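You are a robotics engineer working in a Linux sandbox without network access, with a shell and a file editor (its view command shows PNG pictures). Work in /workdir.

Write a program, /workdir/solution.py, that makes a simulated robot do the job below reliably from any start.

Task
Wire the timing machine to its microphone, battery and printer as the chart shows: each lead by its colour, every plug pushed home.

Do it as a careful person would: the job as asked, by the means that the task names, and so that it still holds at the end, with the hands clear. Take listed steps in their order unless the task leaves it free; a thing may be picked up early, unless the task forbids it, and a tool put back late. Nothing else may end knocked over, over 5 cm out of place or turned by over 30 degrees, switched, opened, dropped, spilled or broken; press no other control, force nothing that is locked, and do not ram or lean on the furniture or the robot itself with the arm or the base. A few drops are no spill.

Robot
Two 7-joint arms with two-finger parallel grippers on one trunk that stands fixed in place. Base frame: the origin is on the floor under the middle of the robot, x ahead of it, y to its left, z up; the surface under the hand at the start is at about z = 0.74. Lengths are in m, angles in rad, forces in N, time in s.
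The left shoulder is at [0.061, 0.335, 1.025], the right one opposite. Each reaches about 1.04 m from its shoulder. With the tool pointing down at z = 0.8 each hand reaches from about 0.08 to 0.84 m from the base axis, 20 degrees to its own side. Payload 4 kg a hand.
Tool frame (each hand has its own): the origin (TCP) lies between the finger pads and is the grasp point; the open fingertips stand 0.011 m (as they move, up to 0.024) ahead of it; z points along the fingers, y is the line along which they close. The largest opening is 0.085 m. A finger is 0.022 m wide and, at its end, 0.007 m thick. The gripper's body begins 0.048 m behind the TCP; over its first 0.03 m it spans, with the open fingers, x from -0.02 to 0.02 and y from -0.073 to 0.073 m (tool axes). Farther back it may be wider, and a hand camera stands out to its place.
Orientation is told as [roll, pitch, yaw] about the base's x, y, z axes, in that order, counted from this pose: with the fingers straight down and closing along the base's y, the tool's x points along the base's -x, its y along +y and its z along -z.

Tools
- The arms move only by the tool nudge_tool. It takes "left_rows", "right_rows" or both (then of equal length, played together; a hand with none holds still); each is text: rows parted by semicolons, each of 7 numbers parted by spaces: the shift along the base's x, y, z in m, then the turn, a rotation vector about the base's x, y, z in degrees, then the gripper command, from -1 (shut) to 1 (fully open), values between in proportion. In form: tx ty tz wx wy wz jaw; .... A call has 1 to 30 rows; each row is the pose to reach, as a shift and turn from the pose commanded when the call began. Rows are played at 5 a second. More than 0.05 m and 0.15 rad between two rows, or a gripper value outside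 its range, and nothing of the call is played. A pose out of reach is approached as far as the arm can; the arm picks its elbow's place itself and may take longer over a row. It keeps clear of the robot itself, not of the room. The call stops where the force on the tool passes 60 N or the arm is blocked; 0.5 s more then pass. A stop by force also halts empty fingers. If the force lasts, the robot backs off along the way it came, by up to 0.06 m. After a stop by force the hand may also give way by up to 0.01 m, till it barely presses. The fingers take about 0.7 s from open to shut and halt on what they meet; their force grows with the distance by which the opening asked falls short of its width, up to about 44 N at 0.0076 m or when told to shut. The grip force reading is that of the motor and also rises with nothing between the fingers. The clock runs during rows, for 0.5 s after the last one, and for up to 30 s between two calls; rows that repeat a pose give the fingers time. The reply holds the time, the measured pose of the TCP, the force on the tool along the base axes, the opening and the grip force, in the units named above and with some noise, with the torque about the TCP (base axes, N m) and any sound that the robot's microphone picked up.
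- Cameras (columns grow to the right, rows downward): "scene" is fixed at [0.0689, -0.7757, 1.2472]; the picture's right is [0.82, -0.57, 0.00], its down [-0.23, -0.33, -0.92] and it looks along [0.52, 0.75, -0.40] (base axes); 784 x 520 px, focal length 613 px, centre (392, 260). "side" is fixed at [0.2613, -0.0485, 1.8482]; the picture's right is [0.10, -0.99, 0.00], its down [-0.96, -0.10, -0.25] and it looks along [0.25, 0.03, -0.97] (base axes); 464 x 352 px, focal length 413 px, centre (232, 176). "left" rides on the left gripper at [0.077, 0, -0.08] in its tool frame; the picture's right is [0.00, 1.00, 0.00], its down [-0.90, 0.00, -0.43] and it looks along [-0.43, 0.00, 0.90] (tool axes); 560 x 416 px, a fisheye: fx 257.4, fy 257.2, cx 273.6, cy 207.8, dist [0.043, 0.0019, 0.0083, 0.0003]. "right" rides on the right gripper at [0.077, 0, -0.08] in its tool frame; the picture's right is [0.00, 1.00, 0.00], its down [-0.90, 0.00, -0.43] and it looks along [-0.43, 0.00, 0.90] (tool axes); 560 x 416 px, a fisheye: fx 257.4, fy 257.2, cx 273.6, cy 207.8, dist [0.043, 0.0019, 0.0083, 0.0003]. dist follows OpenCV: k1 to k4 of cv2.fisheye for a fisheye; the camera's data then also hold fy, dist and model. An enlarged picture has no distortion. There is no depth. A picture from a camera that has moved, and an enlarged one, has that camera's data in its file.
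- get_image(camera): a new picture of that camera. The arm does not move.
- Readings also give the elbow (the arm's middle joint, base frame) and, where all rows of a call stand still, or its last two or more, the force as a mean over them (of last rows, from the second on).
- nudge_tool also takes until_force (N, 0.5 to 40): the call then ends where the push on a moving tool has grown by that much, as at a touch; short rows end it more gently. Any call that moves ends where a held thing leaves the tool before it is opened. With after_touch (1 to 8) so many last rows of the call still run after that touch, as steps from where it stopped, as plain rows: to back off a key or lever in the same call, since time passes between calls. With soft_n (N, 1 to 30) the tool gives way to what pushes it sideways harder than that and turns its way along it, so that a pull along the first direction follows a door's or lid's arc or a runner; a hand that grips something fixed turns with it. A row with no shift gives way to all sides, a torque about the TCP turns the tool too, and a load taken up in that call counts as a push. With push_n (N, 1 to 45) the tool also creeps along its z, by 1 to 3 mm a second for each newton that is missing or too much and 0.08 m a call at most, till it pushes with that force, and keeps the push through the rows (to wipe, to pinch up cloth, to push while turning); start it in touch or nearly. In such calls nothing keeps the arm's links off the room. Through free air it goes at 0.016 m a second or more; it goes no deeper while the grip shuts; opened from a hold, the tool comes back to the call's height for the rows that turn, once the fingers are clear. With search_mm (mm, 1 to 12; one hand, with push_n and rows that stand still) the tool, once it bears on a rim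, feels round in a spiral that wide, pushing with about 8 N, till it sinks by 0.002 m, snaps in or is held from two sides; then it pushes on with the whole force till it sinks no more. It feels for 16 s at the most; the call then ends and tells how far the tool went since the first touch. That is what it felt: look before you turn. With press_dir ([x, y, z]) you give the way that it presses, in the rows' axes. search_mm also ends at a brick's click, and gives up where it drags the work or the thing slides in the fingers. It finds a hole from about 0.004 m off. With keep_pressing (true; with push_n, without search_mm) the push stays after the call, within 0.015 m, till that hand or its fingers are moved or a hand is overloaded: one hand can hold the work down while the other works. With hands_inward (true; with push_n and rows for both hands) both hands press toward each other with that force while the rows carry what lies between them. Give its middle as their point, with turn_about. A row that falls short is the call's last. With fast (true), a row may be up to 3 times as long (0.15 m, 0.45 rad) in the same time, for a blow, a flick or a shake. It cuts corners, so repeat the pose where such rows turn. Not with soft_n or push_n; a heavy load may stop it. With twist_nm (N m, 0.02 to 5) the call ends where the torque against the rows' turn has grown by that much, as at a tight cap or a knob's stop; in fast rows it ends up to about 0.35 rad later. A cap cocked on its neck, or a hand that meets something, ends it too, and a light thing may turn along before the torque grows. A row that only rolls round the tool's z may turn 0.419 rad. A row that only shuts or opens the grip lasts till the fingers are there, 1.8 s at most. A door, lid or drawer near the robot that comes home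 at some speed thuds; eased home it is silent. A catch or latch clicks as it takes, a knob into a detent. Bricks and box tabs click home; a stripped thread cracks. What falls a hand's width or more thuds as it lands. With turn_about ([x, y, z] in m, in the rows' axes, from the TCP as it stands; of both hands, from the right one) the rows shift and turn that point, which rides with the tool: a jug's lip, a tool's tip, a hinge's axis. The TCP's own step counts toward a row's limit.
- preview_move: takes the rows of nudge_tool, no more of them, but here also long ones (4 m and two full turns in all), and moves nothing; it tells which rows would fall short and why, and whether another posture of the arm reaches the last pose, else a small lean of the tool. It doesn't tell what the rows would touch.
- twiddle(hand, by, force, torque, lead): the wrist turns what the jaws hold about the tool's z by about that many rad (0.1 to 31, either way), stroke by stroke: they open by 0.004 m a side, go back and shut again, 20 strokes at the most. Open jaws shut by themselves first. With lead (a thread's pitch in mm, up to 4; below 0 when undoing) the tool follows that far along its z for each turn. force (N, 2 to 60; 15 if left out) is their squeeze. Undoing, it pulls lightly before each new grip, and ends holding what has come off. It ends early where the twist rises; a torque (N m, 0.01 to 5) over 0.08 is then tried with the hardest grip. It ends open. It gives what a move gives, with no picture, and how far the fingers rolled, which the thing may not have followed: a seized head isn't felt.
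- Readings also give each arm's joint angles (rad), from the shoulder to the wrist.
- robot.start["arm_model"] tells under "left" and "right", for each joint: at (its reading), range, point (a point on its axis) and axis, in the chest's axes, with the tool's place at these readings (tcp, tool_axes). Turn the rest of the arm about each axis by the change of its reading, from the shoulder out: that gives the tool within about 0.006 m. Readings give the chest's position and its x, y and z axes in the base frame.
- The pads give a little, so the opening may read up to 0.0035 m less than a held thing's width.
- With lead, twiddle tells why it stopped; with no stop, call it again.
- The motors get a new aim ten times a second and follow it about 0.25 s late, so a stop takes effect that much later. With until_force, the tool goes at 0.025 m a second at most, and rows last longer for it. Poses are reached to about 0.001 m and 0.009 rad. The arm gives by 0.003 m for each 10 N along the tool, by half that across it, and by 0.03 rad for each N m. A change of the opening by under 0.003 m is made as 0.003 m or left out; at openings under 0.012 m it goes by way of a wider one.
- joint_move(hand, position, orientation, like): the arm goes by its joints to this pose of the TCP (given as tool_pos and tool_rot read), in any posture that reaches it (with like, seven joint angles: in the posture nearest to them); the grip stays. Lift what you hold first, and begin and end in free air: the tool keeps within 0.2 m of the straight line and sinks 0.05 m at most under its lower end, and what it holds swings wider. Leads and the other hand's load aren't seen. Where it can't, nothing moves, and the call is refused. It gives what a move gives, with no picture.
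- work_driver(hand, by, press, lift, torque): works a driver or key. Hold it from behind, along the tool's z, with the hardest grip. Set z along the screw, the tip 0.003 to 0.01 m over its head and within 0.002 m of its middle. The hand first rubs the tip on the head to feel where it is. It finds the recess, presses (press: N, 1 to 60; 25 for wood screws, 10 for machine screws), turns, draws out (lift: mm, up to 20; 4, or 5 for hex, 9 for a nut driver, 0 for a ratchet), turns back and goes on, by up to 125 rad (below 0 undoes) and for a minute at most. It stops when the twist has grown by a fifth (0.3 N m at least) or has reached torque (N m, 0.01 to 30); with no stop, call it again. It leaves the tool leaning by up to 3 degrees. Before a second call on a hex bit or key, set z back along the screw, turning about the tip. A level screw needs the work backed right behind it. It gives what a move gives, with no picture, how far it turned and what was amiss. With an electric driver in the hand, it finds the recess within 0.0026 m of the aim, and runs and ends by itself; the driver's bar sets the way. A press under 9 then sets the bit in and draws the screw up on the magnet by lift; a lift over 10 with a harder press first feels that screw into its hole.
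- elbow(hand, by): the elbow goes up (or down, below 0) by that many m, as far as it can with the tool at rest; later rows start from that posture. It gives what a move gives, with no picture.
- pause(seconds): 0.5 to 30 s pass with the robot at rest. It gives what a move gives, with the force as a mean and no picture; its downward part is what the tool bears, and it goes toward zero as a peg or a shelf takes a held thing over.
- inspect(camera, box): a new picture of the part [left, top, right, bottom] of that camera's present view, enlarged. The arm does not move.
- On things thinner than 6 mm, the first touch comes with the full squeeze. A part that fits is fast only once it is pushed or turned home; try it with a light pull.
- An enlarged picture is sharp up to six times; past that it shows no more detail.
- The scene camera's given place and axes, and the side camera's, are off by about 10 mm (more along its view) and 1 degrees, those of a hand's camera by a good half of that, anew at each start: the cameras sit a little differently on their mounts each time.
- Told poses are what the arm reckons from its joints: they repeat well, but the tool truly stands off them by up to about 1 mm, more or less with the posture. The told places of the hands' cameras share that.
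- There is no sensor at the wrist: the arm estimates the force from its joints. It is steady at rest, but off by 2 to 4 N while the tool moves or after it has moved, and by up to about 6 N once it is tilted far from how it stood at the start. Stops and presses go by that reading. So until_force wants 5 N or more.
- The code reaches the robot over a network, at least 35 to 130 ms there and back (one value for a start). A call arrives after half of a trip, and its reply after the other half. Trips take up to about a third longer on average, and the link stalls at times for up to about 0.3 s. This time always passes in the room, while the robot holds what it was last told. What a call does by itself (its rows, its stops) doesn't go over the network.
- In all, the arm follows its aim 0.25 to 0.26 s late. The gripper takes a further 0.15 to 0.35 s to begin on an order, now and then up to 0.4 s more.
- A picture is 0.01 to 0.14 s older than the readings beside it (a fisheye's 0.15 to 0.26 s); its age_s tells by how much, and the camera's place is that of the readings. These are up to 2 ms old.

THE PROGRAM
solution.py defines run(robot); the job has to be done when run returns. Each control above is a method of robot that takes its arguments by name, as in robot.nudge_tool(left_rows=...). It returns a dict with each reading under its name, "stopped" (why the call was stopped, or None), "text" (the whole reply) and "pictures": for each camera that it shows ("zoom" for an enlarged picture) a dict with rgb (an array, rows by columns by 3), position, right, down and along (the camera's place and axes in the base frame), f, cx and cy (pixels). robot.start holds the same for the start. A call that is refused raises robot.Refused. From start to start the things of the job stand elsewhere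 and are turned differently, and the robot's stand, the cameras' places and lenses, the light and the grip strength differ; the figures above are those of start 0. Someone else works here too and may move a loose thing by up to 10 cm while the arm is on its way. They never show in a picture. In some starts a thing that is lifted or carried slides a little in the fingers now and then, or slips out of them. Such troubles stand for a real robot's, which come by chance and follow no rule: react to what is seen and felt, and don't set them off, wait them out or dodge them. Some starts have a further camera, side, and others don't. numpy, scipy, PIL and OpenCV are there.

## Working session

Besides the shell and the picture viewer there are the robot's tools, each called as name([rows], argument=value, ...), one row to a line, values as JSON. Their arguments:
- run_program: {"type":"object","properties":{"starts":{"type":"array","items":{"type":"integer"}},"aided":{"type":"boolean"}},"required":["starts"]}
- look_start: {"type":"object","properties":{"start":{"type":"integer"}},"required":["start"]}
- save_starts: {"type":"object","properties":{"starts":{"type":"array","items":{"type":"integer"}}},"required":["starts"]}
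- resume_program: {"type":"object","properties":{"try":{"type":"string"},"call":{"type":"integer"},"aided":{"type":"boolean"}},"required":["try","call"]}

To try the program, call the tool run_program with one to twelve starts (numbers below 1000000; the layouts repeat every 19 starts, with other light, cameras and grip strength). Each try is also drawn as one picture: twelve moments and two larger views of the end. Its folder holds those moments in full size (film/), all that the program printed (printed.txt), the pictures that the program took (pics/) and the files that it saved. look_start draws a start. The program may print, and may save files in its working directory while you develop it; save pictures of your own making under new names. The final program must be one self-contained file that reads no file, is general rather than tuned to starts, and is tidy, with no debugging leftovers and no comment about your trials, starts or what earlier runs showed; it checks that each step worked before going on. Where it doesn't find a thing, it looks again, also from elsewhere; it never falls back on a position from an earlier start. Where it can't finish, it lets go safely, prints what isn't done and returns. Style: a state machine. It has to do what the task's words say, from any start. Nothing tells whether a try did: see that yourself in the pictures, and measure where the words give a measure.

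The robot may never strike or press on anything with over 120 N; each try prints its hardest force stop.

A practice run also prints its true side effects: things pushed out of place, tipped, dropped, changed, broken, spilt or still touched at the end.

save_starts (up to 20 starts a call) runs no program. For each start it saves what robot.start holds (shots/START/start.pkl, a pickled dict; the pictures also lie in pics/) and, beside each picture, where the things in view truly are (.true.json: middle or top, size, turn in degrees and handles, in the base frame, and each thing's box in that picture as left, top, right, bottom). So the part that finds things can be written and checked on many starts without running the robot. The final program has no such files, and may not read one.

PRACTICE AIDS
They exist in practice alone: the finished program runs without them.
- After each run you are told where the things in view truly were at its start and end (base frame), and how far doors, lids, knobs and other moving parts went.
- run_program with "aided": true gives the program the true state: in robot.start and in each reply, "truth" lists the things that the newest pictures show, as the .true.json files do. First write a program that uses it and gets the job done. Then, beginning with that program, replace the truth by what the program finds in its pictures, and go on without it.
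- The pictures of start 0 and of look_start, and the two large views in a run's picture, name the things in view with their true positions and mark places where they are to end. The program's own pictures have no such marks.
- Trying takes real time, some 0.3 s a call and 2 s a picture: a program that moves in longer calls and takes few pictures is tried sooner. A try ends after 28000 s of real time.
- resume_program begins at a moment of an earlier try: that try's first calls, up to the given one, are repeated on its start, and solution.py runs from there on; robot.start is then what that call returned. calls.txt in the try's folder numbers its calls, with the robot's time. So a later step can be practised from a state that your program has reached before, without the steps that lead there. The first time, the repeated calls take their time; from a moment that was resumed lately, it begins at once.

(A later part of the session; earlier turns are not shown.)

```bash
cd /workdir && wc -l src/*.py && cat src/c_plug.py
```

```text
    94 src/a_core.py
   256 src/b_front.py
   314 src/c_plug.py
   207 src/d_hand.py
   325 src/e_bench.py
   661 src/f_job.py
    22 src/x_collect.py
    22 src/x_rec.py
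    25 src/x_run.py
  1926 total


# ---------------------------------------------------------------- the leads

BODY_LENGTH, SLEEVE_LENGTH = 0.028, 0.010
CABLE_OPENING = 0.014
WOOD_TINT = (-52, 10, 0.45, 1.2)


def ring(along, width, height, corner):
    """Points round a cross-section with rounded corners, in a plug's axes."""
    angles = np.radians(np.arange(0, 360, 90)[:, None] + np.linspace(0, 90, 5))
    signs = np.sign(np.stack([np.cos(angles), np.sin(angles)], -1).sum(1, keepdims=True))
    points = signs * [width / 2 - corner, height / 2 - corner] + corner * np.stack([np.cos(angles), np.sin(angles)], -1)
    return np.insert(points.reshape(-1, 2), 0, along, axis=1)


class Lead:
    """A cable with a like plug at each end.

    A plug's pose is x, y, z of its shoulder (where the metal tip leaves the body), yaw and rise.
    """

    def __init__(self, colour, sockets, body, tip, tint, contrast):
        self.colour, self.sockets = colour, sockets
        self.width, self.height = body[0], body[-1]
        self.tip_length = tip[0]
        self.tint, self.contrast = tint, np.array(contrast, np.float32)
        self.round = len(body) == 1
        if self.round:
            sections = ((0.0, 0.0014), (-0.0007, 0.0), (0.001 - BODY_LENGTH, 0.0), (-BODY_LENGTH, 0.002))
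            self.body = np.vstack([ring(s, *(body[0] - less) * np.array([1, 1, 0.5])) for s, less in sections])
            self.grip_width = self.thickness = body[0] * np.cos(np.pi / 8)
        else:
            corner = 0.0019
            self.body = np.vstack([
                ring(end + way * corner * (1 - np.cos(a)), *(np.array(body) - 2 * corner * (1 - np.sin(a))),
                     corner * np.sin(a))
                for end, way in ((0.0, -1), (-BODY_LENGTH, 1)) for a in np.radians([10, 45, 90])])
            self.grip_width, self.thickness = body
        self.sleeve = np.vstack([ring(-BODY_LENGTH, 0.0076, 0.0076, 0.0038),
                                 ring(-BODY_LENGTH - SLEEVE_LENGTH, 0.0056, 0.0056, 0.0028)])
        self.tip = np.vstack([ring(s, tip[1], tip[-1], tip[-1] / 2) for s in (0.0, tip[0])])
        self.opening = self.width + 0.008

    def shows(self, tint, brightness):
        """Which pixels have this lead's colour, from their tint and brightness against the mat."""
        match = has_hue(tint, *self.tint)
        return match & (brightness > 0.18) if self.colour == "white" else match

    def grip(self, plug, tilt, roll=0.0, above=0.0):
        """The tool pose that holds a plug by its body, with the fingertips short of its shoulder and underside."""
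        ahead, below = fingertip_reach(tilt)
        frame = turned(plug[3], plug[4], roll)
        tcp = plug[:3] + frame @ [-ahead - 0.0035, 0.0, below + 0.0012 - self.thickness / 2 + above]
        return tcp, frame @ tool_axes(0.0, tilt)

    def rim(self, view, pose):
        """Points along the body's outline in a view (in the plug's axes), and their outward directions."""
        pixels = view.project(placed(self.body, pose))
        order = cv2.convexHull(pixels.astype(np.float32), clockwise=False, returnPoints=False).ravel()
        order = np.append(order, order[0])
        steps = np.diff(pixels[order], axis=0)
        run = np.append(0, np.cumsum(np.linalg.norm(steps, axis=1)))
        marks = np.arange(0, run[-1], 0.0006 / view.footprint(pose[:3]))
        side = np.searchsorted(run, marks, "right") - 1
        points = np.stack([np.interp(marks, run, self.body[order, i]) for i in range(3)], -1)
        normals = steps[side][:, ::-1] * [1, -1] / np.linalg.norm(steps[side], axis=1, keepdims=True)
        sleeve = cv2.convexHull(view.project(placed(self.sleeve, pose)).astype(np.float32))
        clear = [cv2.pointPolygonTest(sleeve, (float(u), float(v)), True) * view.footprint(pose[:3]) < -0.0007
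                 for u, v in view.project(placed(points, pose))]
        return points[clear], normals[clear]

    def edges(self, view, pose, reach, held):
        """Outline points, outward directions and the pixels of the edges found near them."""
        points, normals = self.rim(view, pose)
        if held:
            bare = (points[:, 0] < 0.002 - BODY_LENGTH) | (abs(points[:, 1]) < self.grip_width / 2 - 0.0015)
            points, normals = points[bare], normals[bare]
        step = 0.0001 / view.footprint(pose[:3])
        offsets = np.arange(-round(reach / 0.0001) - 8, round(reach / 0.0001) + 9) * step
        pixels = view.project(placed(points, pose))
        logs = np.log(view.rgb + np.float32(100))
        profiles = sum(lookup(logs, (pixels + side * step * normals[:, ::-1] * [1, -1])[:, None]
                              + offsets[:, None] * normals[:, None]) for side in (-2, 0, 2)) / 3
        slopes = -np.gradient(cv2.GaussianBlur(profiles, (17, 1), 2.0), axis=1)[:, 8:-8]
        falls = np.linalg.norm(np.maximum(slopes @ self.contrast.reshape(-1, 3).T, 0.0), axis=-1)
        peaks = (falls * np.exp(-0.5 * np.linspace(-1, 1, falls.shape[1]) ** 2))[:, 1:-1].argmax(1) + 1
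        sizes = falls[np.arange(len(peaks)), peaks]
        shifts = [peak + np.clip(vertex(*fall[peak - 1:peak + 2]), -1, 1) for fall, peak in zip(falls, peaks)]
        found = pixels + ((np.array(shifts) + 8) * step + offsets[0])[:, None] * normals
        good = (sizes > max(0.15 * np.percentile(sizes, 80), 0.003)) & view.holds(found, 3)
        return points[good], normals[good], found[good], len(points)

    def fit(self, view, prior, leeway, reaches=(0.003, 0.0015, 0.0007), held=False):
        """Refine a plug's pose on its outline, within a leeway along its own axes.

        Returns the pose and the share of the outline that the view bears out.
        """
        pose = prior
        for reach in reaches:
            points, normals, found, count = self.edges(view, pose, reach, held)

            def gaps(p):
                return ((view.project(placed(points, p)) - found) * normals).sum(1) * view.footprint(prior[:3])

            def cost(p):
                scaled = gaps(p) / (reach / 3)
                change = np.append((p - prior)[:3] @ turned(prior[3]), (p - prior)[3:])
                return np.append(scaled / (1 + scaled ** 2) ** 0.4, change / leeway * (reaches[-1] / reach))

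            pose = least_squares(cost, pose, x_scale=[0.001, 0.001, 0.001, 0.05, 0.05], max_nfev=20).x
        return pose, np.sum(abs(gaps(pose)) < 0.0004) / count


def placed(points, pose):
    """Points in a plug's axes, in the base frame."""
    return points @ turned(pose[3], pose[4]).T + pose[:3]


def make_leads():
    """The five leads, each with the two sockets that the chart gives it, the left one first."""
    machine = "timing machine"
    return [
        Lead("yellow", (("microphone", "SIGNAL"), (machine, "SIGNAL")), (0.014,), (0.030, 0.00635),
             (-78, 9, 0.62, 3.0), (0.5, 0.5, -1.0)),
        Lead("blue", (("microphone", "TURN"), (machine, "TURN")), (0.015, 0.013), (0.013, 0.012, 0.008),
             (114, 18, 0.17, 3.0), (-0.3, -0.9, 1.0)),
        Lead("red", ((machine, "12 V"), ("battery", "OUT 1")), (0.012,), (0.010, 0.0055),
             (-8, 14, 0.5, 3.0), (1.0, -1.0, 0.0)),
        Lead("white", ((machine, "DATA"), ("printer", "DATA")), (0.016, 0.010), (0.009, 0.012, 0.0045),
             (-38, 25, 0.06, 0.36), ((1.0, 0.0, -1.0), (0.22, 0.22, 0.0))),
        Lead("green", (("battery", "OUT 2"), ("printer", "12 V")), (0.012,), (0.010, 0.0055),
             (-128, 12, 0.42, 3.0), (-0.5, 1.0, -0.5))]


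def tint_of(rgb):
    """Red and blue against green, on a log scale."""
    logs = np.log(np.asarray(rgb, np.float32) + 4.0)
    return logs[..., [0, 2]] - logs[..., 1:2]


def has_hue(tint, hue, tolerance, least, most):
    """Which tints lie in a wedge, given by its angle and half width in degrees and its range of strength."""
    along, aside = tint @ heading(np.radians(hue))[:2], tint @ leftward(np.radians(hue))[:2]
    return (along > least) & (along < most) & (abs(aside) < 0.04 + along * np.tan(np.radians(tolerance)))


def backed(pose, by):
    """A plug's pose, drawn back along its heading."""
    return pose - np.append(by * heading(pose[3]), [0.0, 0.0])


def middle_of(pose):
    return placed(np.array([-BODY_LENGTH / 2, 0.0, 0.0]), pose)


def patch(middle, yaw, along, across):
    """A grid of points a millimetre apart over two ranges from a point, ahead and to the left."""
    s, t = np.meshgrid(np.arange(along[0], along[1] + 1e-4, 0.001), np.arange(across[0], across[1] + 1e-4, 0.001))
    return middle + s[..., None] * heading(yaw) + t[..., None] * leftward(yaw)


class Plan:
    """A view from above, laid flat on the table in cells of a millimetre and sorted by colour."""

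    CELL = 0.001
    LEVEL = TABLE + 0.005

    def __init__(self, view, middle, half, mat_tint, leads, solids):
        self.view, self.origin = view, np.array(middle[:2]) - half
        rows, columns = np.indices((round(2 * half / self.CELL),) * 2)
        self.points = np.dstack([self.origin[0] + self.CELL * rows, self.origin[1] + self.CELL * columns,
                                 np.full(rows.shape, self.LEVEL)])
        pixels = view.project(self.points)
        rgb = lookup(cv2.GaussianBlur(view.rgb, (0, 0), 0.3 * self.CELL / view.footprint(self.points[0, 0])), pixels)
        self.seen = view.holds(pixels, 2) & (rgb.max(-1) > 20) & ~self.behind(solids)
        self.seen[[0, -1]] = self.seen[:, [0, -1]] = False
        tint = tint_of(rgb)
        for _ in range(3):
            near = self.seen & (np.linalg.norm(tint - mat_tint, axis=-1) < 0.12)
            mat_tint = np.median(tint[near], 0) if near.sum() > 500 else mat_tint
        tint -= mat_tint
        light = np.log(rgb.mean(-1, dtype=np.float32) + 4.0)
        brightness = light - cv2.blur(cv2.morphologyEx(light, cv2.MORPH_OPEN, np.ones((25, 25))), (5, 5))
        self.colours = {lead.colour: self.seen & lead.shows(tint, brightness) for lead in leads}
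        self.leads = np.any(list(self.colours.values()), 0)
        mat = self.seen & (np.linalg.norm(tint, axis=-1) < 0.12) & ~self.leads
        wood = self.seen & has_hue(tint, *WOOD_TINT)
        top = cv2.morphologyEx((mat | wood).astype(np.uint8), cv2.MORPH_OPEN, np.ones((7, 7)))
        self.table = cv2.morphologyEx(top, cv2.MORPH_CLOSE, np.ones((41, 41))) > 0
        self.plugs = {lead.colour: self.find_plugs(lead) for lead in leads}
        self.bulky = self.behind([placed(part, pose) for lead in leads for _, pose in self.plugs[lead.colour]
                                  for part in (lead.body, lead.tip)])
        self.rgb, self.mat = rgb, mat  #DBG

    def cells(self, points):
        """Row and column where the camera's sight through each point meets the plan."""
        ray = np.asarray(points) - self.view.eye
        spots = self.view.eye + ray * ((self.LEVEL - self.view.eye[2]) / ray[..., 2:])
        return (spots[..., :2] - self.origin) / self.CELL

    def behind(self, solids):
        """The cells that convex things hide, each given by its corners."""
        mask = np.zeros(self.points.shape[:2], np.uint8)
        for corners in solids:
            cv2.fillConvexPoly(mask, cv2.convexHull(np.round(self.cells(corners)[:, ::-1]).astype(np.int32)), 1)
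        return mask > 0

    def at(self, image, points):
        """A map's values at points."""
        cells = self.cells(points)
        return lookup(image.astype(np.float32), cells.reshape(1, -1, 2)[..., ::-1]).reshape(cells.shape[:-1])

    def shows(self, pose):
        """Whether a plug at this pose would be in full view."""
        return self.at(self.seen, patch(pose[:3], pose[3], (-0.045, 0.0), (-0.012, 0.012))).mean() > 0.97

    def find_plugs(self, lead):
        """Where a lead's plugs seem to lie: (score, pose), the best first."""
        own = self.colours[lead.colour]
        others = cv2.dilate((self.leads & ~own).astype(np.uint8), np.ones((3, 3))) > 0
        evidence = np.where(own, 1.0, np.where(others | ~self.seen, 0.45, 0.0)).astype(np.float32)
        mass = cv2.blur(own.astype(np.float32), (11, 11)) * self.table
        along, across = np.meshgrid(np.arange(-0.052, 0.0161, 0.001), np.arange(-0.013, 0.0131, 0.001))
        body = (abs(along + BODY_LENGTH / 2) < BODY_LENGTH / 2) & (abs(across) < lead.width / 2 - 0.0005)
        tail = (along < -BODY_LENGTH) & (abs(across) < 0.0021)
        around = ((abs(across) > np.where(along < -BODY_LENGTH - 0.002, 0.005, lead.width / 2 + 0.0015))
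                  | (along > (0.011 if lead.colour == "white" else 0.002)))
        ahead = around & (along > 0) & (abs(across) < 0.004)
        weights = (0.75 * body / body.sum() + 0.25 * tail / tail.sum()
                   - 0.8 * around / around.sum() - 0.1 * ahead / ahead.sum()).astype(np.float32)
        matches = []
        while mass.max() > 0.5 and len(matches) < 600:
            row, column = np.unravel_index(mass.argmax(), mass.shape)
            cv2.circle(mass, (int(column), int(row)), 12, 0, -1)
            for yaw in np.radians(np.arange(-180, 180, 6)):
                grid = patch(self.points[row, column], yaw, (-0.052, 0.044), (-0.019, 0.019))
                _, score, _, (i, j) = cv2.minMaxLoc(cv2.matchTemplate(self.at(evidence, grid), weights, cv2.TM_CCORR))
                matches.append((score, np.array([*grid[j + 13, i + 52, :2], TABLE + lead.thickness / 2, yaw, 0.0])))
        plugs = []
        for score, pose in sorted(matches, key=lambda match: -match[0]):
            if score < 0.62:
                break
            if not any(overlap(pose, other) for _, other in plugs):
                plugs.append((score, pose))
        return plugs

    def has_room(self, middle, yaw, opening, own):
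        """Whether the open fingers can come down on both sides of a thing without meeting another."""
        foreign = cv2.dilate(self.behind([own]).astype(np.uint8), np.ones((5, 5))) == 0
        tips = patch(middle, yaw, (-0.012, 0.012), (-opening / 2 - 0.008, opening / 2 + 0.008))
        links = patch(middle, yaw, (-0.012, 0.012), (-opening / 2 - 0.013, opening / 2 + 0.013))
        return (self.at((self.leads | ~self.seen) & foreign, tips).sum() < 10
                and self.at(self.bulky & foreign, links).sum() < 10)

    def is_covered(self, lead, pose):
        """Whether another lead lies over a plug or crosses its tip."""
        others = self.leads & ~self.colours[lead.colour]
        body = patch(pose[:3], pose[3], (0.002 - BODY_LENGTH, -0.003), (0.002 - lead.width / 2, lead.width / 2 - 0.002))
        beside = [patch(pose[:3], pose[3], (0.0, lead.tip_length), sorted(side * np.array([0.0085, 0.011])))
                  for side in (-1, 1)]
        return (self.at(others | ~self.seen, body).sum() > 25
                or all(self.at(others, strip).sum() > 4 for strip in beside))

    def is_free(self, lead, pose):
        """Whether a plug can be taken by its body and lifted."""
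        own = placed(np.vstack([lead.body, lead.sleeve, lead.tip]), pose)
        return self.has_room(middle_of(pose), pose[3], lead.opening, own) and not self.is_covered(lead, pose)

    def holds_on(self, lead, pose, skip=0.012):
        """The places behind a plug where the fingers can take its cable alone: (point, yaw towards the plug)."""
        path = self.trace(lead, pose)
        holds = []
        for i in range(round(skip / 0.004), len(path) - 3):
            point, ahead = path[i][0], path[i - 3][0] - path[i + 3][0]
            own = [spot + side * leftward(yaw) for spot, yaw in path[max(i - 4, 0):i + 5] for side in (-0.002, 0.002)]
            yaw = np.arctan2(ahead[1], ahead[0])
            if self.at(self.table, point[None])[0] > 0.5 and self.has_room(point, yaw, CABLE_OPENING, np.array(own)):
                holds.append((point, yaw))
        return holds

    def overlying(self, lead, pose):
        """The colours of the other leads that lie across the cable behind a plug."""
        points = [placed(np.array([-BODY_LENGTH, 0.0, 0.0]), pose), *(point for point, _ in self.trace(lead, pose))]
        line = np.vstack([points[0], *(np.linspace(a, b, 2 + round(np.linalg.norm(a - b) / self.CELL))
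                                       for a, b in zip(points, points[1:]))])
        return {colour for colour, cells in self.colours.items()
                if colour != lead.colour and self.at(cells, line).sum() > 2}

    def trace(self, lead, pose):
        """The cable behind a plug: (point, yaw towards the plug) at every 4 mm where it is on top."""
        own = cv2.GaussianBlur(self.colours[lead.colour].astype(np.float32), (0, 0), 1.2)
        cell = self.cells(placed(np.array([-BODY_LENGTH - SLEEVE_LENGTH, 0.0, 0.0]), pose))
        point, yaw = np.append(self.origin + self.CELL * cell, self.LEVEL), pose[3]
        path, missed = [], 0
        for _ in range(100):
            turns = yaw + np.radians(np.arange(-24, 25, 3))
            values = np.array([self.at(own, point - np.outer([0.004, 0.008, 0.012], heading(turn))).mean()
                               - 0.3 * abs(turn - yaw) for turn in turns])
            missed = 0 if values.max() > 0.3 else missed + 1
            yaw = yaw if missed else turns[values.argmax()]
            point = point - 0.004 * heading(yaw)
            if missed > 6:
                break
            if self.at(own, point[None])[0] > 0.5:
                path.append((point, yaw))
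        return path


def overlap(pose, other):
    """Whether two plugs at these poses would take up the same place."""
    line = np.outer(np.linspace(-BODY_LENGTH, 0.0, 6), [1.0, 0.0, 0.0])
    return np.linalg.norm(placed(line, pose)[:, None, :2] - placed(line, other)[None, :, :2], axis=-1).min() < 0.008
```

```bash
cd /workdir && cat src/d_hand.py
```

```text
# ---------------------------------------------------------------- the hands

FULL_OPENING = 0.085
CLEAR_HEIGHT = TABLE + 0.19
UPPER_ARM, FOREARM, WRIST_TO_TOOL = 0.42, 0.314, 0.31
GIVE = 0.0004
ELBOW_OUT = [-0.6, 0.9, -1.45, 1.7, 1.2, 1.4, 1.9]


def hand_outline(opening):
    """Points on the outside of the gripper, its camera and the wrist, in tool axes."""
    slices = [(0.024, 0.011, opening / 2 + 0.007), (0.008, 0.012, opening / 2 + 0.015),
              (-0.010, 0.014, opening / 2 + 0.018), (-0.027, 0.016, opening / 2 + 0.032),
              (-0.046, 0.016, opening / 3 + 0.047), (-0.064, 0.016, opening / 8 + 0.063),
              (-0.080, 0.016, opening / 8 + 0.061)]
    points = [(i * x, j * y, z) for z, x, y in slices for i in (-1, 1) for j in (-1, -0.5, 0, 0.5, 1)]
    points += [(x * np.cos(a), y * np.sin(a), z) for a in np.radians(np.arange(0, 360, 30))
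               for z, x, y in [(z, 0.038, 0.043) for z in (-0.075, -0.10, -0.125)]
               + [(z, 0.047, 0.047) for z in (-0.15, -0.19, -0.23, -0.27, -0.31)]]
    points += [CAMERA_PLACE + 0.022 * np.array([i, j, k]) for i in (-1, 1) for j in (-1, 1) for k in (-1, 1)]
    return np.array(points)


def hand_distance(points, tcp, axes):
    """How far points are from a hand that holds a plug, taken as rounded bars: fingers, knuckles, wrist, camera."""
    local = (points - tcp) @ axes
    bars = [((0, 0, -0.04), (0, 0, 0.008), 0.026), ((0, -0.046, -0.055), (0, 0.046, -0.055), 0.029),
            ((0, 0, -0.31), (0, 0, -0.11), 0.048), (CAMERA_PLACE, CAMERA_PLACE, 0.035)]
    return np.min([np.linalg.norm(local - np.clip(local, low, high), axis=-1) - radius
                   for low, high, radius in bars], 0)


class Hand:
    """One arm with its gripper and camera."""

    def __init__(self, robot, name, readings):
        self.robot, self.name, self.readings = robot, name, readings
        self.side = 1 if name == "left" else -1
        self.shoulder = np.array([0.061, 0.335 * self.side, 1.025])
        self.berth = np.array([0.44, 0.48 * self.side, TABLE + 0.33])
        self.lens = robot.start["pictures"][name]
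        self.opening = FULL_OPENING
        self.mount, self.lift = np.zeros(6), 0.0
        self.mat_tint = None
        self.parked = False
        self.snapped = False
        self.pressing = None

    def note(self, reply):
        self.readings.clear()
        self.readings.update(reply)

    def read(self, key):
        return np.array(self.readings[f"{self.name}_{key}"])

    @property
    def tcp(self):
        return self.read("tool_pos") - self.lift * UP

    @property
    def axes(self):
        return Rotation.from_euler("xyz", self.read("tool_rot")).as_matrix() @ FINGERS_DOWN

    @property
    def force(self):
        steady = f"{self.name}_mean force" in self.readings and not self.readings["stopped"]
        return self.read("mean force" if steady else "contact_force")

    def slack(self, *poses):
        """How much room the arm has at the worst of these poses, before it is fully folded, stretched or twisted."""
        tcp, axes = (np.array(part) for part in zip(*poses))
        span = tcp - WRIST_TO_TOOL * axes[..., 2] - self.shoulder
        length = np.linalg.norm(span, axis=-1, keepdims=True)
        along = span / length
        left = np.cross(UP, along) / np.linalg.norm(along[..., :2], axis=-1, keepdims=True)
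        elbow = 0.766 * self.side * left + 0.643 * np.cross(along, left)
        bend = np.arccos(np.clip((length ** 2 + FOREARM ** 2 - UPPER_ARM ** 2) / (2 * length * FOREARM), -1, 1))
        forearm = np.cos(bend) * along - np.sin(bend) * elbow
        twist = np.arctan2(-self.side * (forearm * axes[..., 1]).sum(-1), (forearm * axes[..., 0]).sum(-1))
        return np.min([length[..., 0] - 0.25, 0.715 - length[..., 0], 0.1 * (2.1 - abs(wrap(twist - 1.0)))], (0, 1))

    def row(self, shift, turn):
        return " ".join(f"{value:.5f}" for value in (*shift, *np.degrees(turn), 2 * self.opening / FULL_OPENING - 1))

    def go(self, tcp=None, axes=None, opening=None, step=0.045, pace=0.12, rest=2, **options):
        """Move straight to a pose, in rows of one step and one pace of turning at most. Returns the last reply."""
        shift = np.zeros(3) if tcp is None else tcp - self.tcp
        turn = np.zeros(3) if axes is None else Rotation.from_matrix(axes @ self.axes.T).as_rotvec()
        self.opening = self.opening if opening is None else opening
        count = max(np.linalg.norm(shift) / step, np.linalg.norm(turn) / pace, 1)
        calls = int(np.ceil(count / 25))
        count = int(np.ceil(count / calls))
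        for call in range(calls):
            shares = [i / count for i in range(1, count + 1)] + [1.0] * (rest if call == calls - 1 else 0)
            rows = ";".join(self.row(shift * share / calls, turn * share / calls) for share in shares)
            reply = self.robot.nudge_tool(**{f"{self.name}_rows": rows}, **options)
            self.note(reply)
            self.parked = False
            self.snapped |= "snap" in str(reply.get("heard"))
            if reply["stopped"]:
                break
        return reply

    def shift(self, by, **options):
        return self.go(self.tcp + by, **options)

    def feel(self, tcp, axes=None, step=0.012, limit=7):
        """Move to a pose unless something keeps holding the hand back. Returns whether it got there."""
        for attempt in range(4):
            start = self.tcp
            if not self.go(tcp, axes, step=step, until_force=limit)["stopped"]:
                return True
            dbg('FELT', self.name, self.tcp, tcp, self.force)  #DBG
            if attempt and np.linalg.norm(self.tcp - start) < 0.02:
                break
        return False

    def press(self, direction, force):
        """Lean on what the hand touches, and keep doing so. Returns whether it does, without slipping."""
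        start, self.pressing = self.tcp, direction.tolist()
        # A stretched arm counts as blocked if the push builds up fully within the call, so the rest comes after it.
        for rest in (3, 2, 1):
            if not self.go(rest=rest, push_n=force, press_dir=self.pressing, keep_pressing=True)["stopped"]:
                break
            dbg('  BLOCKED', rest)  #DBG
        self.note(self.robot.pause(seconds=1.0))
        dbg('  press', self.name, self.read('contact_force'), (self.tcp - start) * 1000)  #DBG
        return -self.read("contact_force") @ direction > 0.45 * force and np.linalg.norm(self.tcp - start) < 0.008

    def relax(self):
        """Stop leaning."""
        if self.pressing:
            start = self.tcp  #DBG
            self.go(rest=7, push_n=4, press_dir=self.pressing)
            dbg('  relax', self.name, self.read('contact_force'), (self.tcp - start) * 1000)  #DBG
            self.pressing = None

    def ease(self, unloaded):
        """Give way to what the hand holds, until the force on it reads about as it did without a load."""
        axes = self.axes
        for _ in range(4):
            if np.linalg.norm(self.force - unloaded) > 5:
                self.go(self.tcp + GIVE * (self.force - unloaded), axes, step=0.005, rest=3)

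    def is_at(self, tcp, axes, within=0.003):
        turn = Rotation.from_matrix(axes @ self.axes.T).magnitude()
        return np.linalg.norm(tcp - self.tcp) < within and turn < 10 * within

    def rise(self):
        if self.tcp[2] < CLEAR_HEIGHT - 0.01:
            self.shift((CLEAR_HEIGHT - self.tcp[2]) * UP, rest=0)

    def travel(self, tcp, axes, **options):
        """Go to a pose by way of the height that clears every device."""
        self.rise()
        if tcp[2] < CLEAR_HEIGHT - 0.01:
            self.go(np.array([*tcp[:2], CLEAR_HEIGHT]), axes, rest=0, **options)
        self.go(tcp, axes, **options)

    def reaches(self, *poses):
        """Whether the arm can go from where it stands through these poses."""
        rows = ";".join(self.row(tcp - self.tcp, Rotation.from_matrix(axes @ self.axes.T).as_rotvec())
                        for tcp, axes in poses)
        try:
            return "fall short" not in self.robot.preview_move(**{f"{self.name}_rows": rows})["text"]
        except self.robot.Refused:
            return False

    def park(self):
        """Stand aside, high up, with the elbow out so that the wrist has room to turn."""
        if self.parked:
            return
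        self.relax()
        self.rise()
        self.go(self.berth, tool_axes(0.0), rest=0)
        try:
            self.note(self.robot.joint_move(hand=self.name, position=self.berth.tolist(),
                                            orientation=[0.0, 0.0, 0.0], like=ELBOW_OUT))
        except self.robot.Refused:
            pass
        self.parked = True

    def below(self, eye, axes):
        """The tool position that puts the camera at a point."""
        return eye - axes @ (CAMERA_PLACE + self.mount[:3] @ CAMERA_AXES)

    def look(self, points):
        """An enlarged picture of the part of the camera's view that holds these points."""
        pixels = View(self.lens, self.tcp, self.axes, self.mount).project(points)
        size = np.array(self.lens["rgb"].shape[1::-1])
        low = np.clip(pixels.min(0), 0, size - 41)
        high = np.clip(pixels.max(0), low + 40, size - 1)
        reply = self.robot.inspect(camera=self.name, box=[int(value) for value in (*low, *high)])
        return View(reply["pictures"]["zoom"], self.tcp, self.axes, self.mount)

    def calibrate(self, device, sightings):
        """Fit the camera's mount and a device's pose to several views of it. Returns the misfit left."""
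        def cost(p):
            misfits = [device.misfit(view.remount(p[:6]), seen, p[6:]) for view, seen in sightings]
            return np.concatenate([*misfits, p[:6] / np.repeat([0.004, 0.006], 3), p[9:] / 0.0005])

        scale = [0.001] * 3 + [0.004] * 3 + [0.001, 0.001, 0.01, 0.001]
        fit = least_squares(cost, [*self.mount, *device.pose], loss="soft_l1", x_scale=scale)
        self.mount, device.pose = fit.x[:6], fit.x[6:]
        return np.median(abs(fit.fun))
```

```bash
cd /workdir && sed -n 1,340p src/f_job.py
```

```text
# ---------------------------------------------------------------- the job

CARRY_LIFT, TUG_LENGTH = 0.070, 0.08
PLATE_WIDTH = 0.072
BRACING_FORCE, BRACING_SLANT = 42, np.radians(21)
MOST_PUSH, MOST_STRAIN, WIGGLE = 40, 0.028, 0.02
HOME_GAP = 0.0008
# Where the tip is tried in turn: millimetres to the left of the hole's middle and above it.
PECKS = [(0, 0), (0, 1.2), (0, -1.2), (1.2, 0), (-1.2, 0), (0, 2.4), (0, -2.4)]
MOST_TRIES, MOST_PRESSES, MOST_SHIFTS, MOST_FAULTS, MOST_STEPS = 12, 4, 3, 4, 700


class State(Enum):
    PREPARE = auto()
    MAKE_ROOM = auto()
    SCAN = auto()
    CHOOSE = auto()
    INSPECT = auto()
    GRASP = auto()
    CARRY = auto()
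    BRACE = auto()
    AIM = auto()
    ENTER = auto()
    DRAW_BACK = auto()
    DRIVE = auto()
    RELEASE = auto()
    VERIFY = auto()
    REGRIP = auto()
    PUT_DOWN = auto()
    FREE = auto()
    TUG = auto()
    LET_GO = auto()
    CHECK = auto()
    FINISH = auto()
    DONE = auto()


class Hold:
    """How a plug sits in a hand, told as its pose away from where the grip is meant to have it."""

    def __init__(self, hand, lead, tilt):
        self.hand, self.lead, self.off = hand, lead, np.zeros(5)
        self.tcp, self.axes = lead.grip(self.off, tilt)

    @property
    def plug(self):
        """The plug's pose now."""
        turn = self.hand.axes @ self.axes.T
        x, y, z = turn @ turned(*self.off[3:])[:, 0]
        return np.array([*(self.hand.tcp + turn @ (self.off[:3] - self.tcp)), np.arctan2(y, x), np.arcsin(z)])

    def tool_for(self, plug, roll=0.0):
        """The tool pose that brings the plug to a pose."""
        turn = turned(*plug[3:], roll) @ turned(*self.off[3:]).T
        return plug[:3] + turn @ (self.tcp - self.off[:3]), turn @ self.axes

    def is_shut_on_plug(self):
        return abs(self.hand.read("finger_gap") - self.lead.grip_width) < 0.0015

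    def measure(self, view):
        """See how the plug sits. Returns whether it is there and sits well enough to be plugged in."""
        view = View(view.picture, self.tcp, self.axes, self.hand.mount)
        leeway = np.array([0.003, 0.002, 0.003, 0.003, 0.2])
        self.off, share = max((self.lead.fit(view, start, leeway, held=True)
                               for start in (self.off + [by, 0, 0, 0, 0] for by in (0.0, 0.004, -0.004))),
                              key=lambda fit: round(fit[1], 1))
        dbg('held', self.hand.read('finger_gap'), self.off[:3] * 1000, np.degrees(self.off[3:]), share, fit=(view, self.lead, self.off, True))  #DBG
        return self.is_shut_on_plug() and share > 0.55 and abs(self.off[4]) < 0.2 and abs(self.off[0]) < 0.009


class Wiring:
    """The state machine. Each state does one step, checks it, and names the next."""

    def __init__(self, robot):
        self.robot, self.bench = robot, Bench(robot)
        self.tries = {(lead, end): 0 for lead in self.bench.leads for end in (0, 1)}
        self.presses, self.fumbles = dict(self.tries), dict(self.tries)
        self.home, self.clicked = set(), set()
        self.scans = self.shifts = self.faults = 0
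        self.lead = self.end = self.hand = self.stance = self.plug = self.plan = None
        self.hold = self.target = self.unloaded = self.microphone_home = None
        self.braced, self.has_choice = False, False
        self.pecks, self.failed_holds = [], []
        self.problem = None

    def run(self):
        state, steps = State.PREPARE, 0
        while state is not State.DONE:
            steps += 1
            if steps > MOST_STEPS:
                self.problem = "too many steps"
            if self.problem and state is State.CHOOSE:
                state = State.FINISH
            dbg('==', state.name, self.lead and self.lead.colour, self.end, self.hand and self.hand.name, tag=state.name + ' ' + (self.lead.colour if self.lead else ''))  #DBG
            try:
                state = getattr(self, state.name.lower())()
            except (self.robot.Refused, ValueError, IndexError, cv2.error) as error:
                dbg('Error', _tb.format_exc())  #DBG
                state = self.after_fault(state, error)
        if self.problem:
            print(f"Stopped: {self.problem}.")
        left = [f"{lead.colour} lead at {' '.join(lead.sockets[end])}"
                for lead, end in self.tries if (lead, end) not in self.home]
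        print("Not done: " + "; ".join(left) + "." if left else "All ten plugs are home.")

    def after_fault(self, state, error):
        """The state that follows one which broke off."""
        self.faults += 1
        if self.faults >= MOST_FAULTS or state in (State.PREPARE, State.LET_GO):
            self.problem = f"the step {state.name} broke off ({error})"
        return {State.CARRY: State.PUT_DOWN, State.AIM: State.PUT_DOWN, State.DRIVE: State.RELEASE,
                State.LET_GO: State.FINISH, State.FINISH: State.DONE}.get(state, State.LET_GO)

    @property
    def device(self):
        return self.bench.devices[self.lead.sockets[self.end][0]]

    @property
    def key(self):
        return self.lead, self.end

    def prepare(self):
        """Find the devices and learn where the cameras sit."""
        bench = self.bench
        for hand in bench.hands:
            hand.park()
        if not bench.find_devices(list(bench.devices)):
            self.problem = "a device was not found"
            return State.FINISH
        for hand in sorted(bench.hands, key=lambda hand: hand.parked):
            if not (bench.calibrate(hand) or bench.find_devices([MACHINE]) and bench.calibrate(hand)):
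                self.problem = f"the {hand.name} camera could not be calibrated"
                return State.FINISH
            for name in (MICROPHONE,) if hand.side > 0 else ("battery", "printer"):
                if not bench.locate(hand, bench.devices[name]):
                    self.problem = f"the {name} could not be located"
                    return State.FINISH
        self.microphone_home = bench.devices[MICROPHONE].pose
        return State.CHOOSE

    def make_room(self):
        """Lift the microphone by the ends of its plate and set it a little aside, so that the hands get to it."""
        bench, device = self.bench, self.bench.devices[MICROPHONE]
        hand = self.hand = bench.hands[0]
        self.shifts += 1
        goal = bench.roomy_pose(device, self.microphone_home) if bench.locate(hand, device) else None
        dbg('goal', device.pose, goal)  #DBG
        if goal is None:
            return State.CHOOSE
        grips = [[(device.point(0.0, 0.102, pose) + 0.056 * heading(pose[2]) - 0.008 * axes[:, 2], axes)
                  for pose in (device.pose, goal) for axes in [tool_axes(pose[2], tilt)]]
                 for tilt in np.radians([5, 15, 25])]
        grip, there = max(grips, key=lambda poses: min(hand.slack(*poses) / 4,
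                                                       bench.clearance(poses[0], 0.082, device)))
        hand.travel(*raised(grip, 0.035), opening=0.082)
        if self.descend(*grip):
            unloaded = hand.force
            hand.go(opening=PLATE_WIDTH - 0.009)
            dbg('plate', hand.read('finger_gap'), hand.force)  #DBG
            if abs(hand.read("finger_gap") - PLATE_WIDTH) < 0.004:
                for _ in range(4):
                    if hand.tcp[2] < grip[0][2] + 0.003 and (unloaded - hand.force)[2] < 15:
                        hand.shift(0.005 * UP, step=0.002)
                        dbg('lifting', (hand.tcp - grip[0]) * 1000, hand.read('tool_rot'), hand.force, hand.read('finger_gap'))  #DBG
                for height in (0.005, 0.002, -0.004):
                    hand.go(*raised(there, height), step=0.003, pace=0.03)
                    dbg('moved', (hand.tcp - there[0]) * 1000, hand.read('tool_rot'), hand.force, hand.read('moment'), hand.read('finger_gap'))  #DBG
                hand.ease(unloaded)
                device.pose = goal
            hand.go(opening=0.082)
        bench.locate(hand, device)
        return State.CHOOSE

    def unseen(self):
        """The leads with a loose plug whose place is not known."""
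        bench = self.bench
        return [lead for lead in bench.leads if len(bench.loose[lead]) < len(bench.open_ends(lead))
                and any(self.tries[lead, end] < MOST_TRIES for end in bench.open_ends(lead))]

    def scan(self):
        """Look down on the table, from ever more places, until every loose plug has been seen."""
        bench = self.bench
        self.scans += 1
        fronts = np.array([device.pose[:2] for device in bench.devices.values()])
        outside = fronts[[0, -1]] + [[0.0, 0.14], [0.0, -0.14]]
        rounds = [fronts - [0.15, 0.0], np.vstack([outside - [0.13, 0.0], fronts - [0.26, 0.0]]),
                  np.vstack([fronts, outside]) - [0.03, 0.05]]
        for places in rounds:
            places = list(places)
            while places and self.unseen():
                wanted = [bench.seat(lead, end)[1] for lead in self.unseen() for end in bench.open_ends(lead)]
                working = [hand.tcp[1] for hand in bench.hands if not hand.parked] or [0.0]
                places.sort(key=lambda p: min(abs(p[1] - y) for y in wanted) + 0.5 * abs(p[1] - working[0]))
                place = places.pop(0)
                hand = bench.hand_for(place[1])
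                bench.look_down(hand, place, 0.33)
                bench.survey(hand, place, 0.19)
        return State.CHOOSE

    def choose(self):
        """Pick the next plug and its socket."""
        bench = self.bench
        if self.shifts < MOST_SHIFTS and not bench.is_handy(bench.devices[MICROPHONE], 0.006):
            return State.MAKE_ROOM
        options = []
        for lead in bench.leads:
            plugs, ends = sorted(bench.loose[lead], key=lambda plug: -plug.pose[1]), bench.open_ends(lead)
            if len(plugs) == 1:
                ends = [min(ends, key=lambda end: abs(bench.seat(lead, end)[1] - plugs[0].pose[1]))]
            for plug, end in zip(plugs, ends):
                if self.tries[lead, end] < MOST_TRIES:
                    options.append((self.effort(lead, end, plug), lead, end, plug))
        if self.unseen() and self.scans < (1 if options else 3):
            return State.SCAN
        if not options:
            hidden = [lead for lead in self.unseen() if bench.plugged[lead] or bench.loose[lead]]
            if not hidden:
                return State.CHECK
            self.lead, self.plug, self.scans = hidden[0], None, 1
            self.end = min(bench.open_ends(self.lead), key=lambda end: self.tries[self.lead, end])
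            self.tries[self.key] += 3
            return State.TUG
        dbg([(round(o[0], 1), o[1].colour, o[2]) for o in options])  #DBG
        _, self.lead, self.end, plug = min(options, key=lambda option: option[0])
        self.plug, self.has_choice = plug.pose, plug.free and len(options) > 1
        self.tries[self.key] += 1
        self.scans = 0
        ways = self.ways(*self.key, self.plug)
        self.hand = ways[0].hand if ways else bench.hand_for(self.plug[1])
        return State.INSPECT

    def effort(self, lead, end, plug):
        """How much speaks against doing this plug next."""
        bench = self.bench
        ways = self.ways(lead, end, plug.pose)
        effort = 3.0 * self.tries[lead, end] + 10.0 * (not plug.free) + 4.0 * (not ways)
        effort += 0.5 * bool(ways and ways[0].hand.parked) - 3.0 * len(bench.plugged[lead])
        for other in bench.loose[lead]:
            if other is not plug:
                spread = (bench.seat(lead, end)[1] - other.pose[1]) * (1 if end == 0 else -1)
                effort += 100.0 * max(0.07 - spread, 0.0)
        ends = [backed(bench.seat(lead, end), by)[:2] for end, by in ((0, 0.03), (0, 0.22), (1, 0.22), (1, 0.03))]
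        t = np.linspace(0, 1, 30)[:, None]
        arc = (1 - t) ** 3 * ends[0] + 3 * t * (1 - t) ** 2 * ends[1] + 3 * t * t * (1 - t) * ends[2] + t ** 3 * ends[3]
        for other in bench.leads:
            effort += 2.5 * bool(other.colour in plug.under and bench.open_ends(other))
            for sighting in bench.loose[other] if other is not lead else ():
                effort += 1.5 * (np.linalg.norm(arc - middle_of(sighting.pose)[:2], axis=1).min() < 0.03)
        return effort

    def ways(self, lead, end, plug, spare=0.0):
        """The stances in which a plug can go straight from the table to its socket, the best first."""
        ways = []
        for stance in self.bench.stances(lead, end):
            grip = lead.grip(plug, stance.tilt)
            slack = stance.hand.slack(grip, raised(grip, CARRY_LIFT))
            if slack > spare and self.bench.is_open(grip, lead.opening):
                ways.append((stance.cost - 20 * min(slack, 0.04), stance))
        return [stance for _, stance in sorted(ways, key=lambda way: way[0])]

    def inspect(self):
        """Measure the socket, then the plug from straight above, and see whether it can be taken."""
        bench, hand, lead = self.bench, self.hand, self.lead
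        if self.ways(*self.key, self.plug) and not bench.locate(hand, self.device):
            return State.CHOOSE
        middle = middle_of(self.plug)
        bench.look_down(hand, middle, 0.28)
        self.plan = bench.survey(hand, middle + [0.01, 0.0, 0.0], 0.16)
        near = [plug for plug in bench.loose[lead] if np.linalg.norm(middle_of(plug.pose) - middle) < 0.03]
        if not near:
            self.forget(self.plug)
            return State.CHOOSE
        view = hand.look([middle_of(near[0].pose) + [i * 0.045, j * 0.045, 0] for i in (-1, 1) for j in (-1, 1)])
        self.plug, share = lead.fit(view, near[0].pose, np.array([0.003, 0.003, 0.0002, 0.2, 0.002]))
        free = share > 0.5 and self.plan.is_free(lead, self.plug) and self.fumbles[self.key] < 2
        dbg('overhead', self.plug, share, free, fit=(view, lead, self.plug, False))  #DBG
        if share < 0.3:
            self.forget(near[0].pose)
            return State.CHOOSE
        near[0].pose, near[0].free = self.plug, free
        if self.has_choice and not free:
            return State.CHOOSE
        ways = self.ways(*self.key, self.plug) if free else []
        for self.stance in ways:
            grip = lead.grip(self.plug, self.stance.tilt)
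            route = [grip, raised(grip, CARRY_LIFT), *bench.approach(*self.key, self.stance.tilt, self.stance.roll)]
            if self.stance.hand is hand and hand.reaches(*route):
                dbg('stance', hand.name, np.degrees([self.stance.tilt, self.stance.roll]), len(self.stance.braces))  #DBG
                return State.GRASP
        return State.CHOOSE if ways and all(way.hand is not hand for way in ways) else State.FREE

    def grasp(self):
        """Take the plug from the table by its body."""
        self.hand.travel(*self.lead.grip(self.plug, self.stance.tilt, above=0.05), opening=self.lead.opening)
        if not self.close_in(0.0):
            self.fumbles[self.key] += 1
            return State.CHOOSE
        self.forget(self.plug)
        return State.CARRY

    def close_in(self, roll):
        """Look once more from just above the plug, and close on its body. Returns whether it is well held."""
        hand, lead, tilt = self.hand, self.lead, self.stance.tilt
        hand.go(*lead.grip(self.plug, tilt, roll, 0.025), step=0.01)
        view = self.look_at_plug(self.plug)
        plug, share = lead.fit(view, self.plug, np.array([0.002, 0.003, 0.002, 0.1, 0.1]), (0.004, 0.002, 0.0007))
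        dbg('near', (plug - self.plug)[:3] @ turned(plug[3]) * 1000, np.degrees(plug - self.plug)[3:], share, fit=(view, lead, plug, False))  #DBG
        plug[2] = max(plug[2], TABLE + lead.thickness / 2)
        if share < 0.55 or not self.descend(*lead.grip(plug, tilt, roll), turned(plug[3], 0.0, roll)[:, 2]):
            return False
        self.unloaded = hand.force
        hand.go(opening=0.0)
        self.hold = Hold(hand, lead, tilt)
        if self.hold.measure(self.look_at_plug(self.hold.plug)):
            return True
        hand.go(opening=lead.opening + 0.004)
        return False

    def look_at_plug(self, plug, *more):
        corners = [(s, t, z) for s in (-0.042, 0.012) for t in (-0.016, 0.016) for z in (-0.006, 0.006)]
        return self.hand.look([*placed(np.array(corners), plug), *more])

    def descend(self, tcp, axes, up=UP):
        """Lower the open fingers to a pose. Returns whether they got there without meeting anything."""
        hand = self.hand
        hand.go(tcp + (hand.tcp - tcp) @ up * up, axes)
        hand.go(tcp + 0.006 * up, axes, step=0.004, until_force=9)
        if (hand.tcp - tcp) @ up < 0.008:
            hand.go(tcp, axes, step=0.0015, until_force=7)
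        dbg('descend', (hand.tcp - tcp) * 1000, hand.force)  #DBG
        return (hand.tcp - tcp) @ up < 0.0015

    def forget(self, plug):
        """Drop the sighting of a plug."""
        self.bench.loose[self.lead] = [old for old in self.bench.loose[self.lead] if not overlap(old.pose, plug)]

    def convey(self, tcp, axes):
        """Carry a load level to a pose, drawing back first if a device is in the way. Returns whether it is there."""
```

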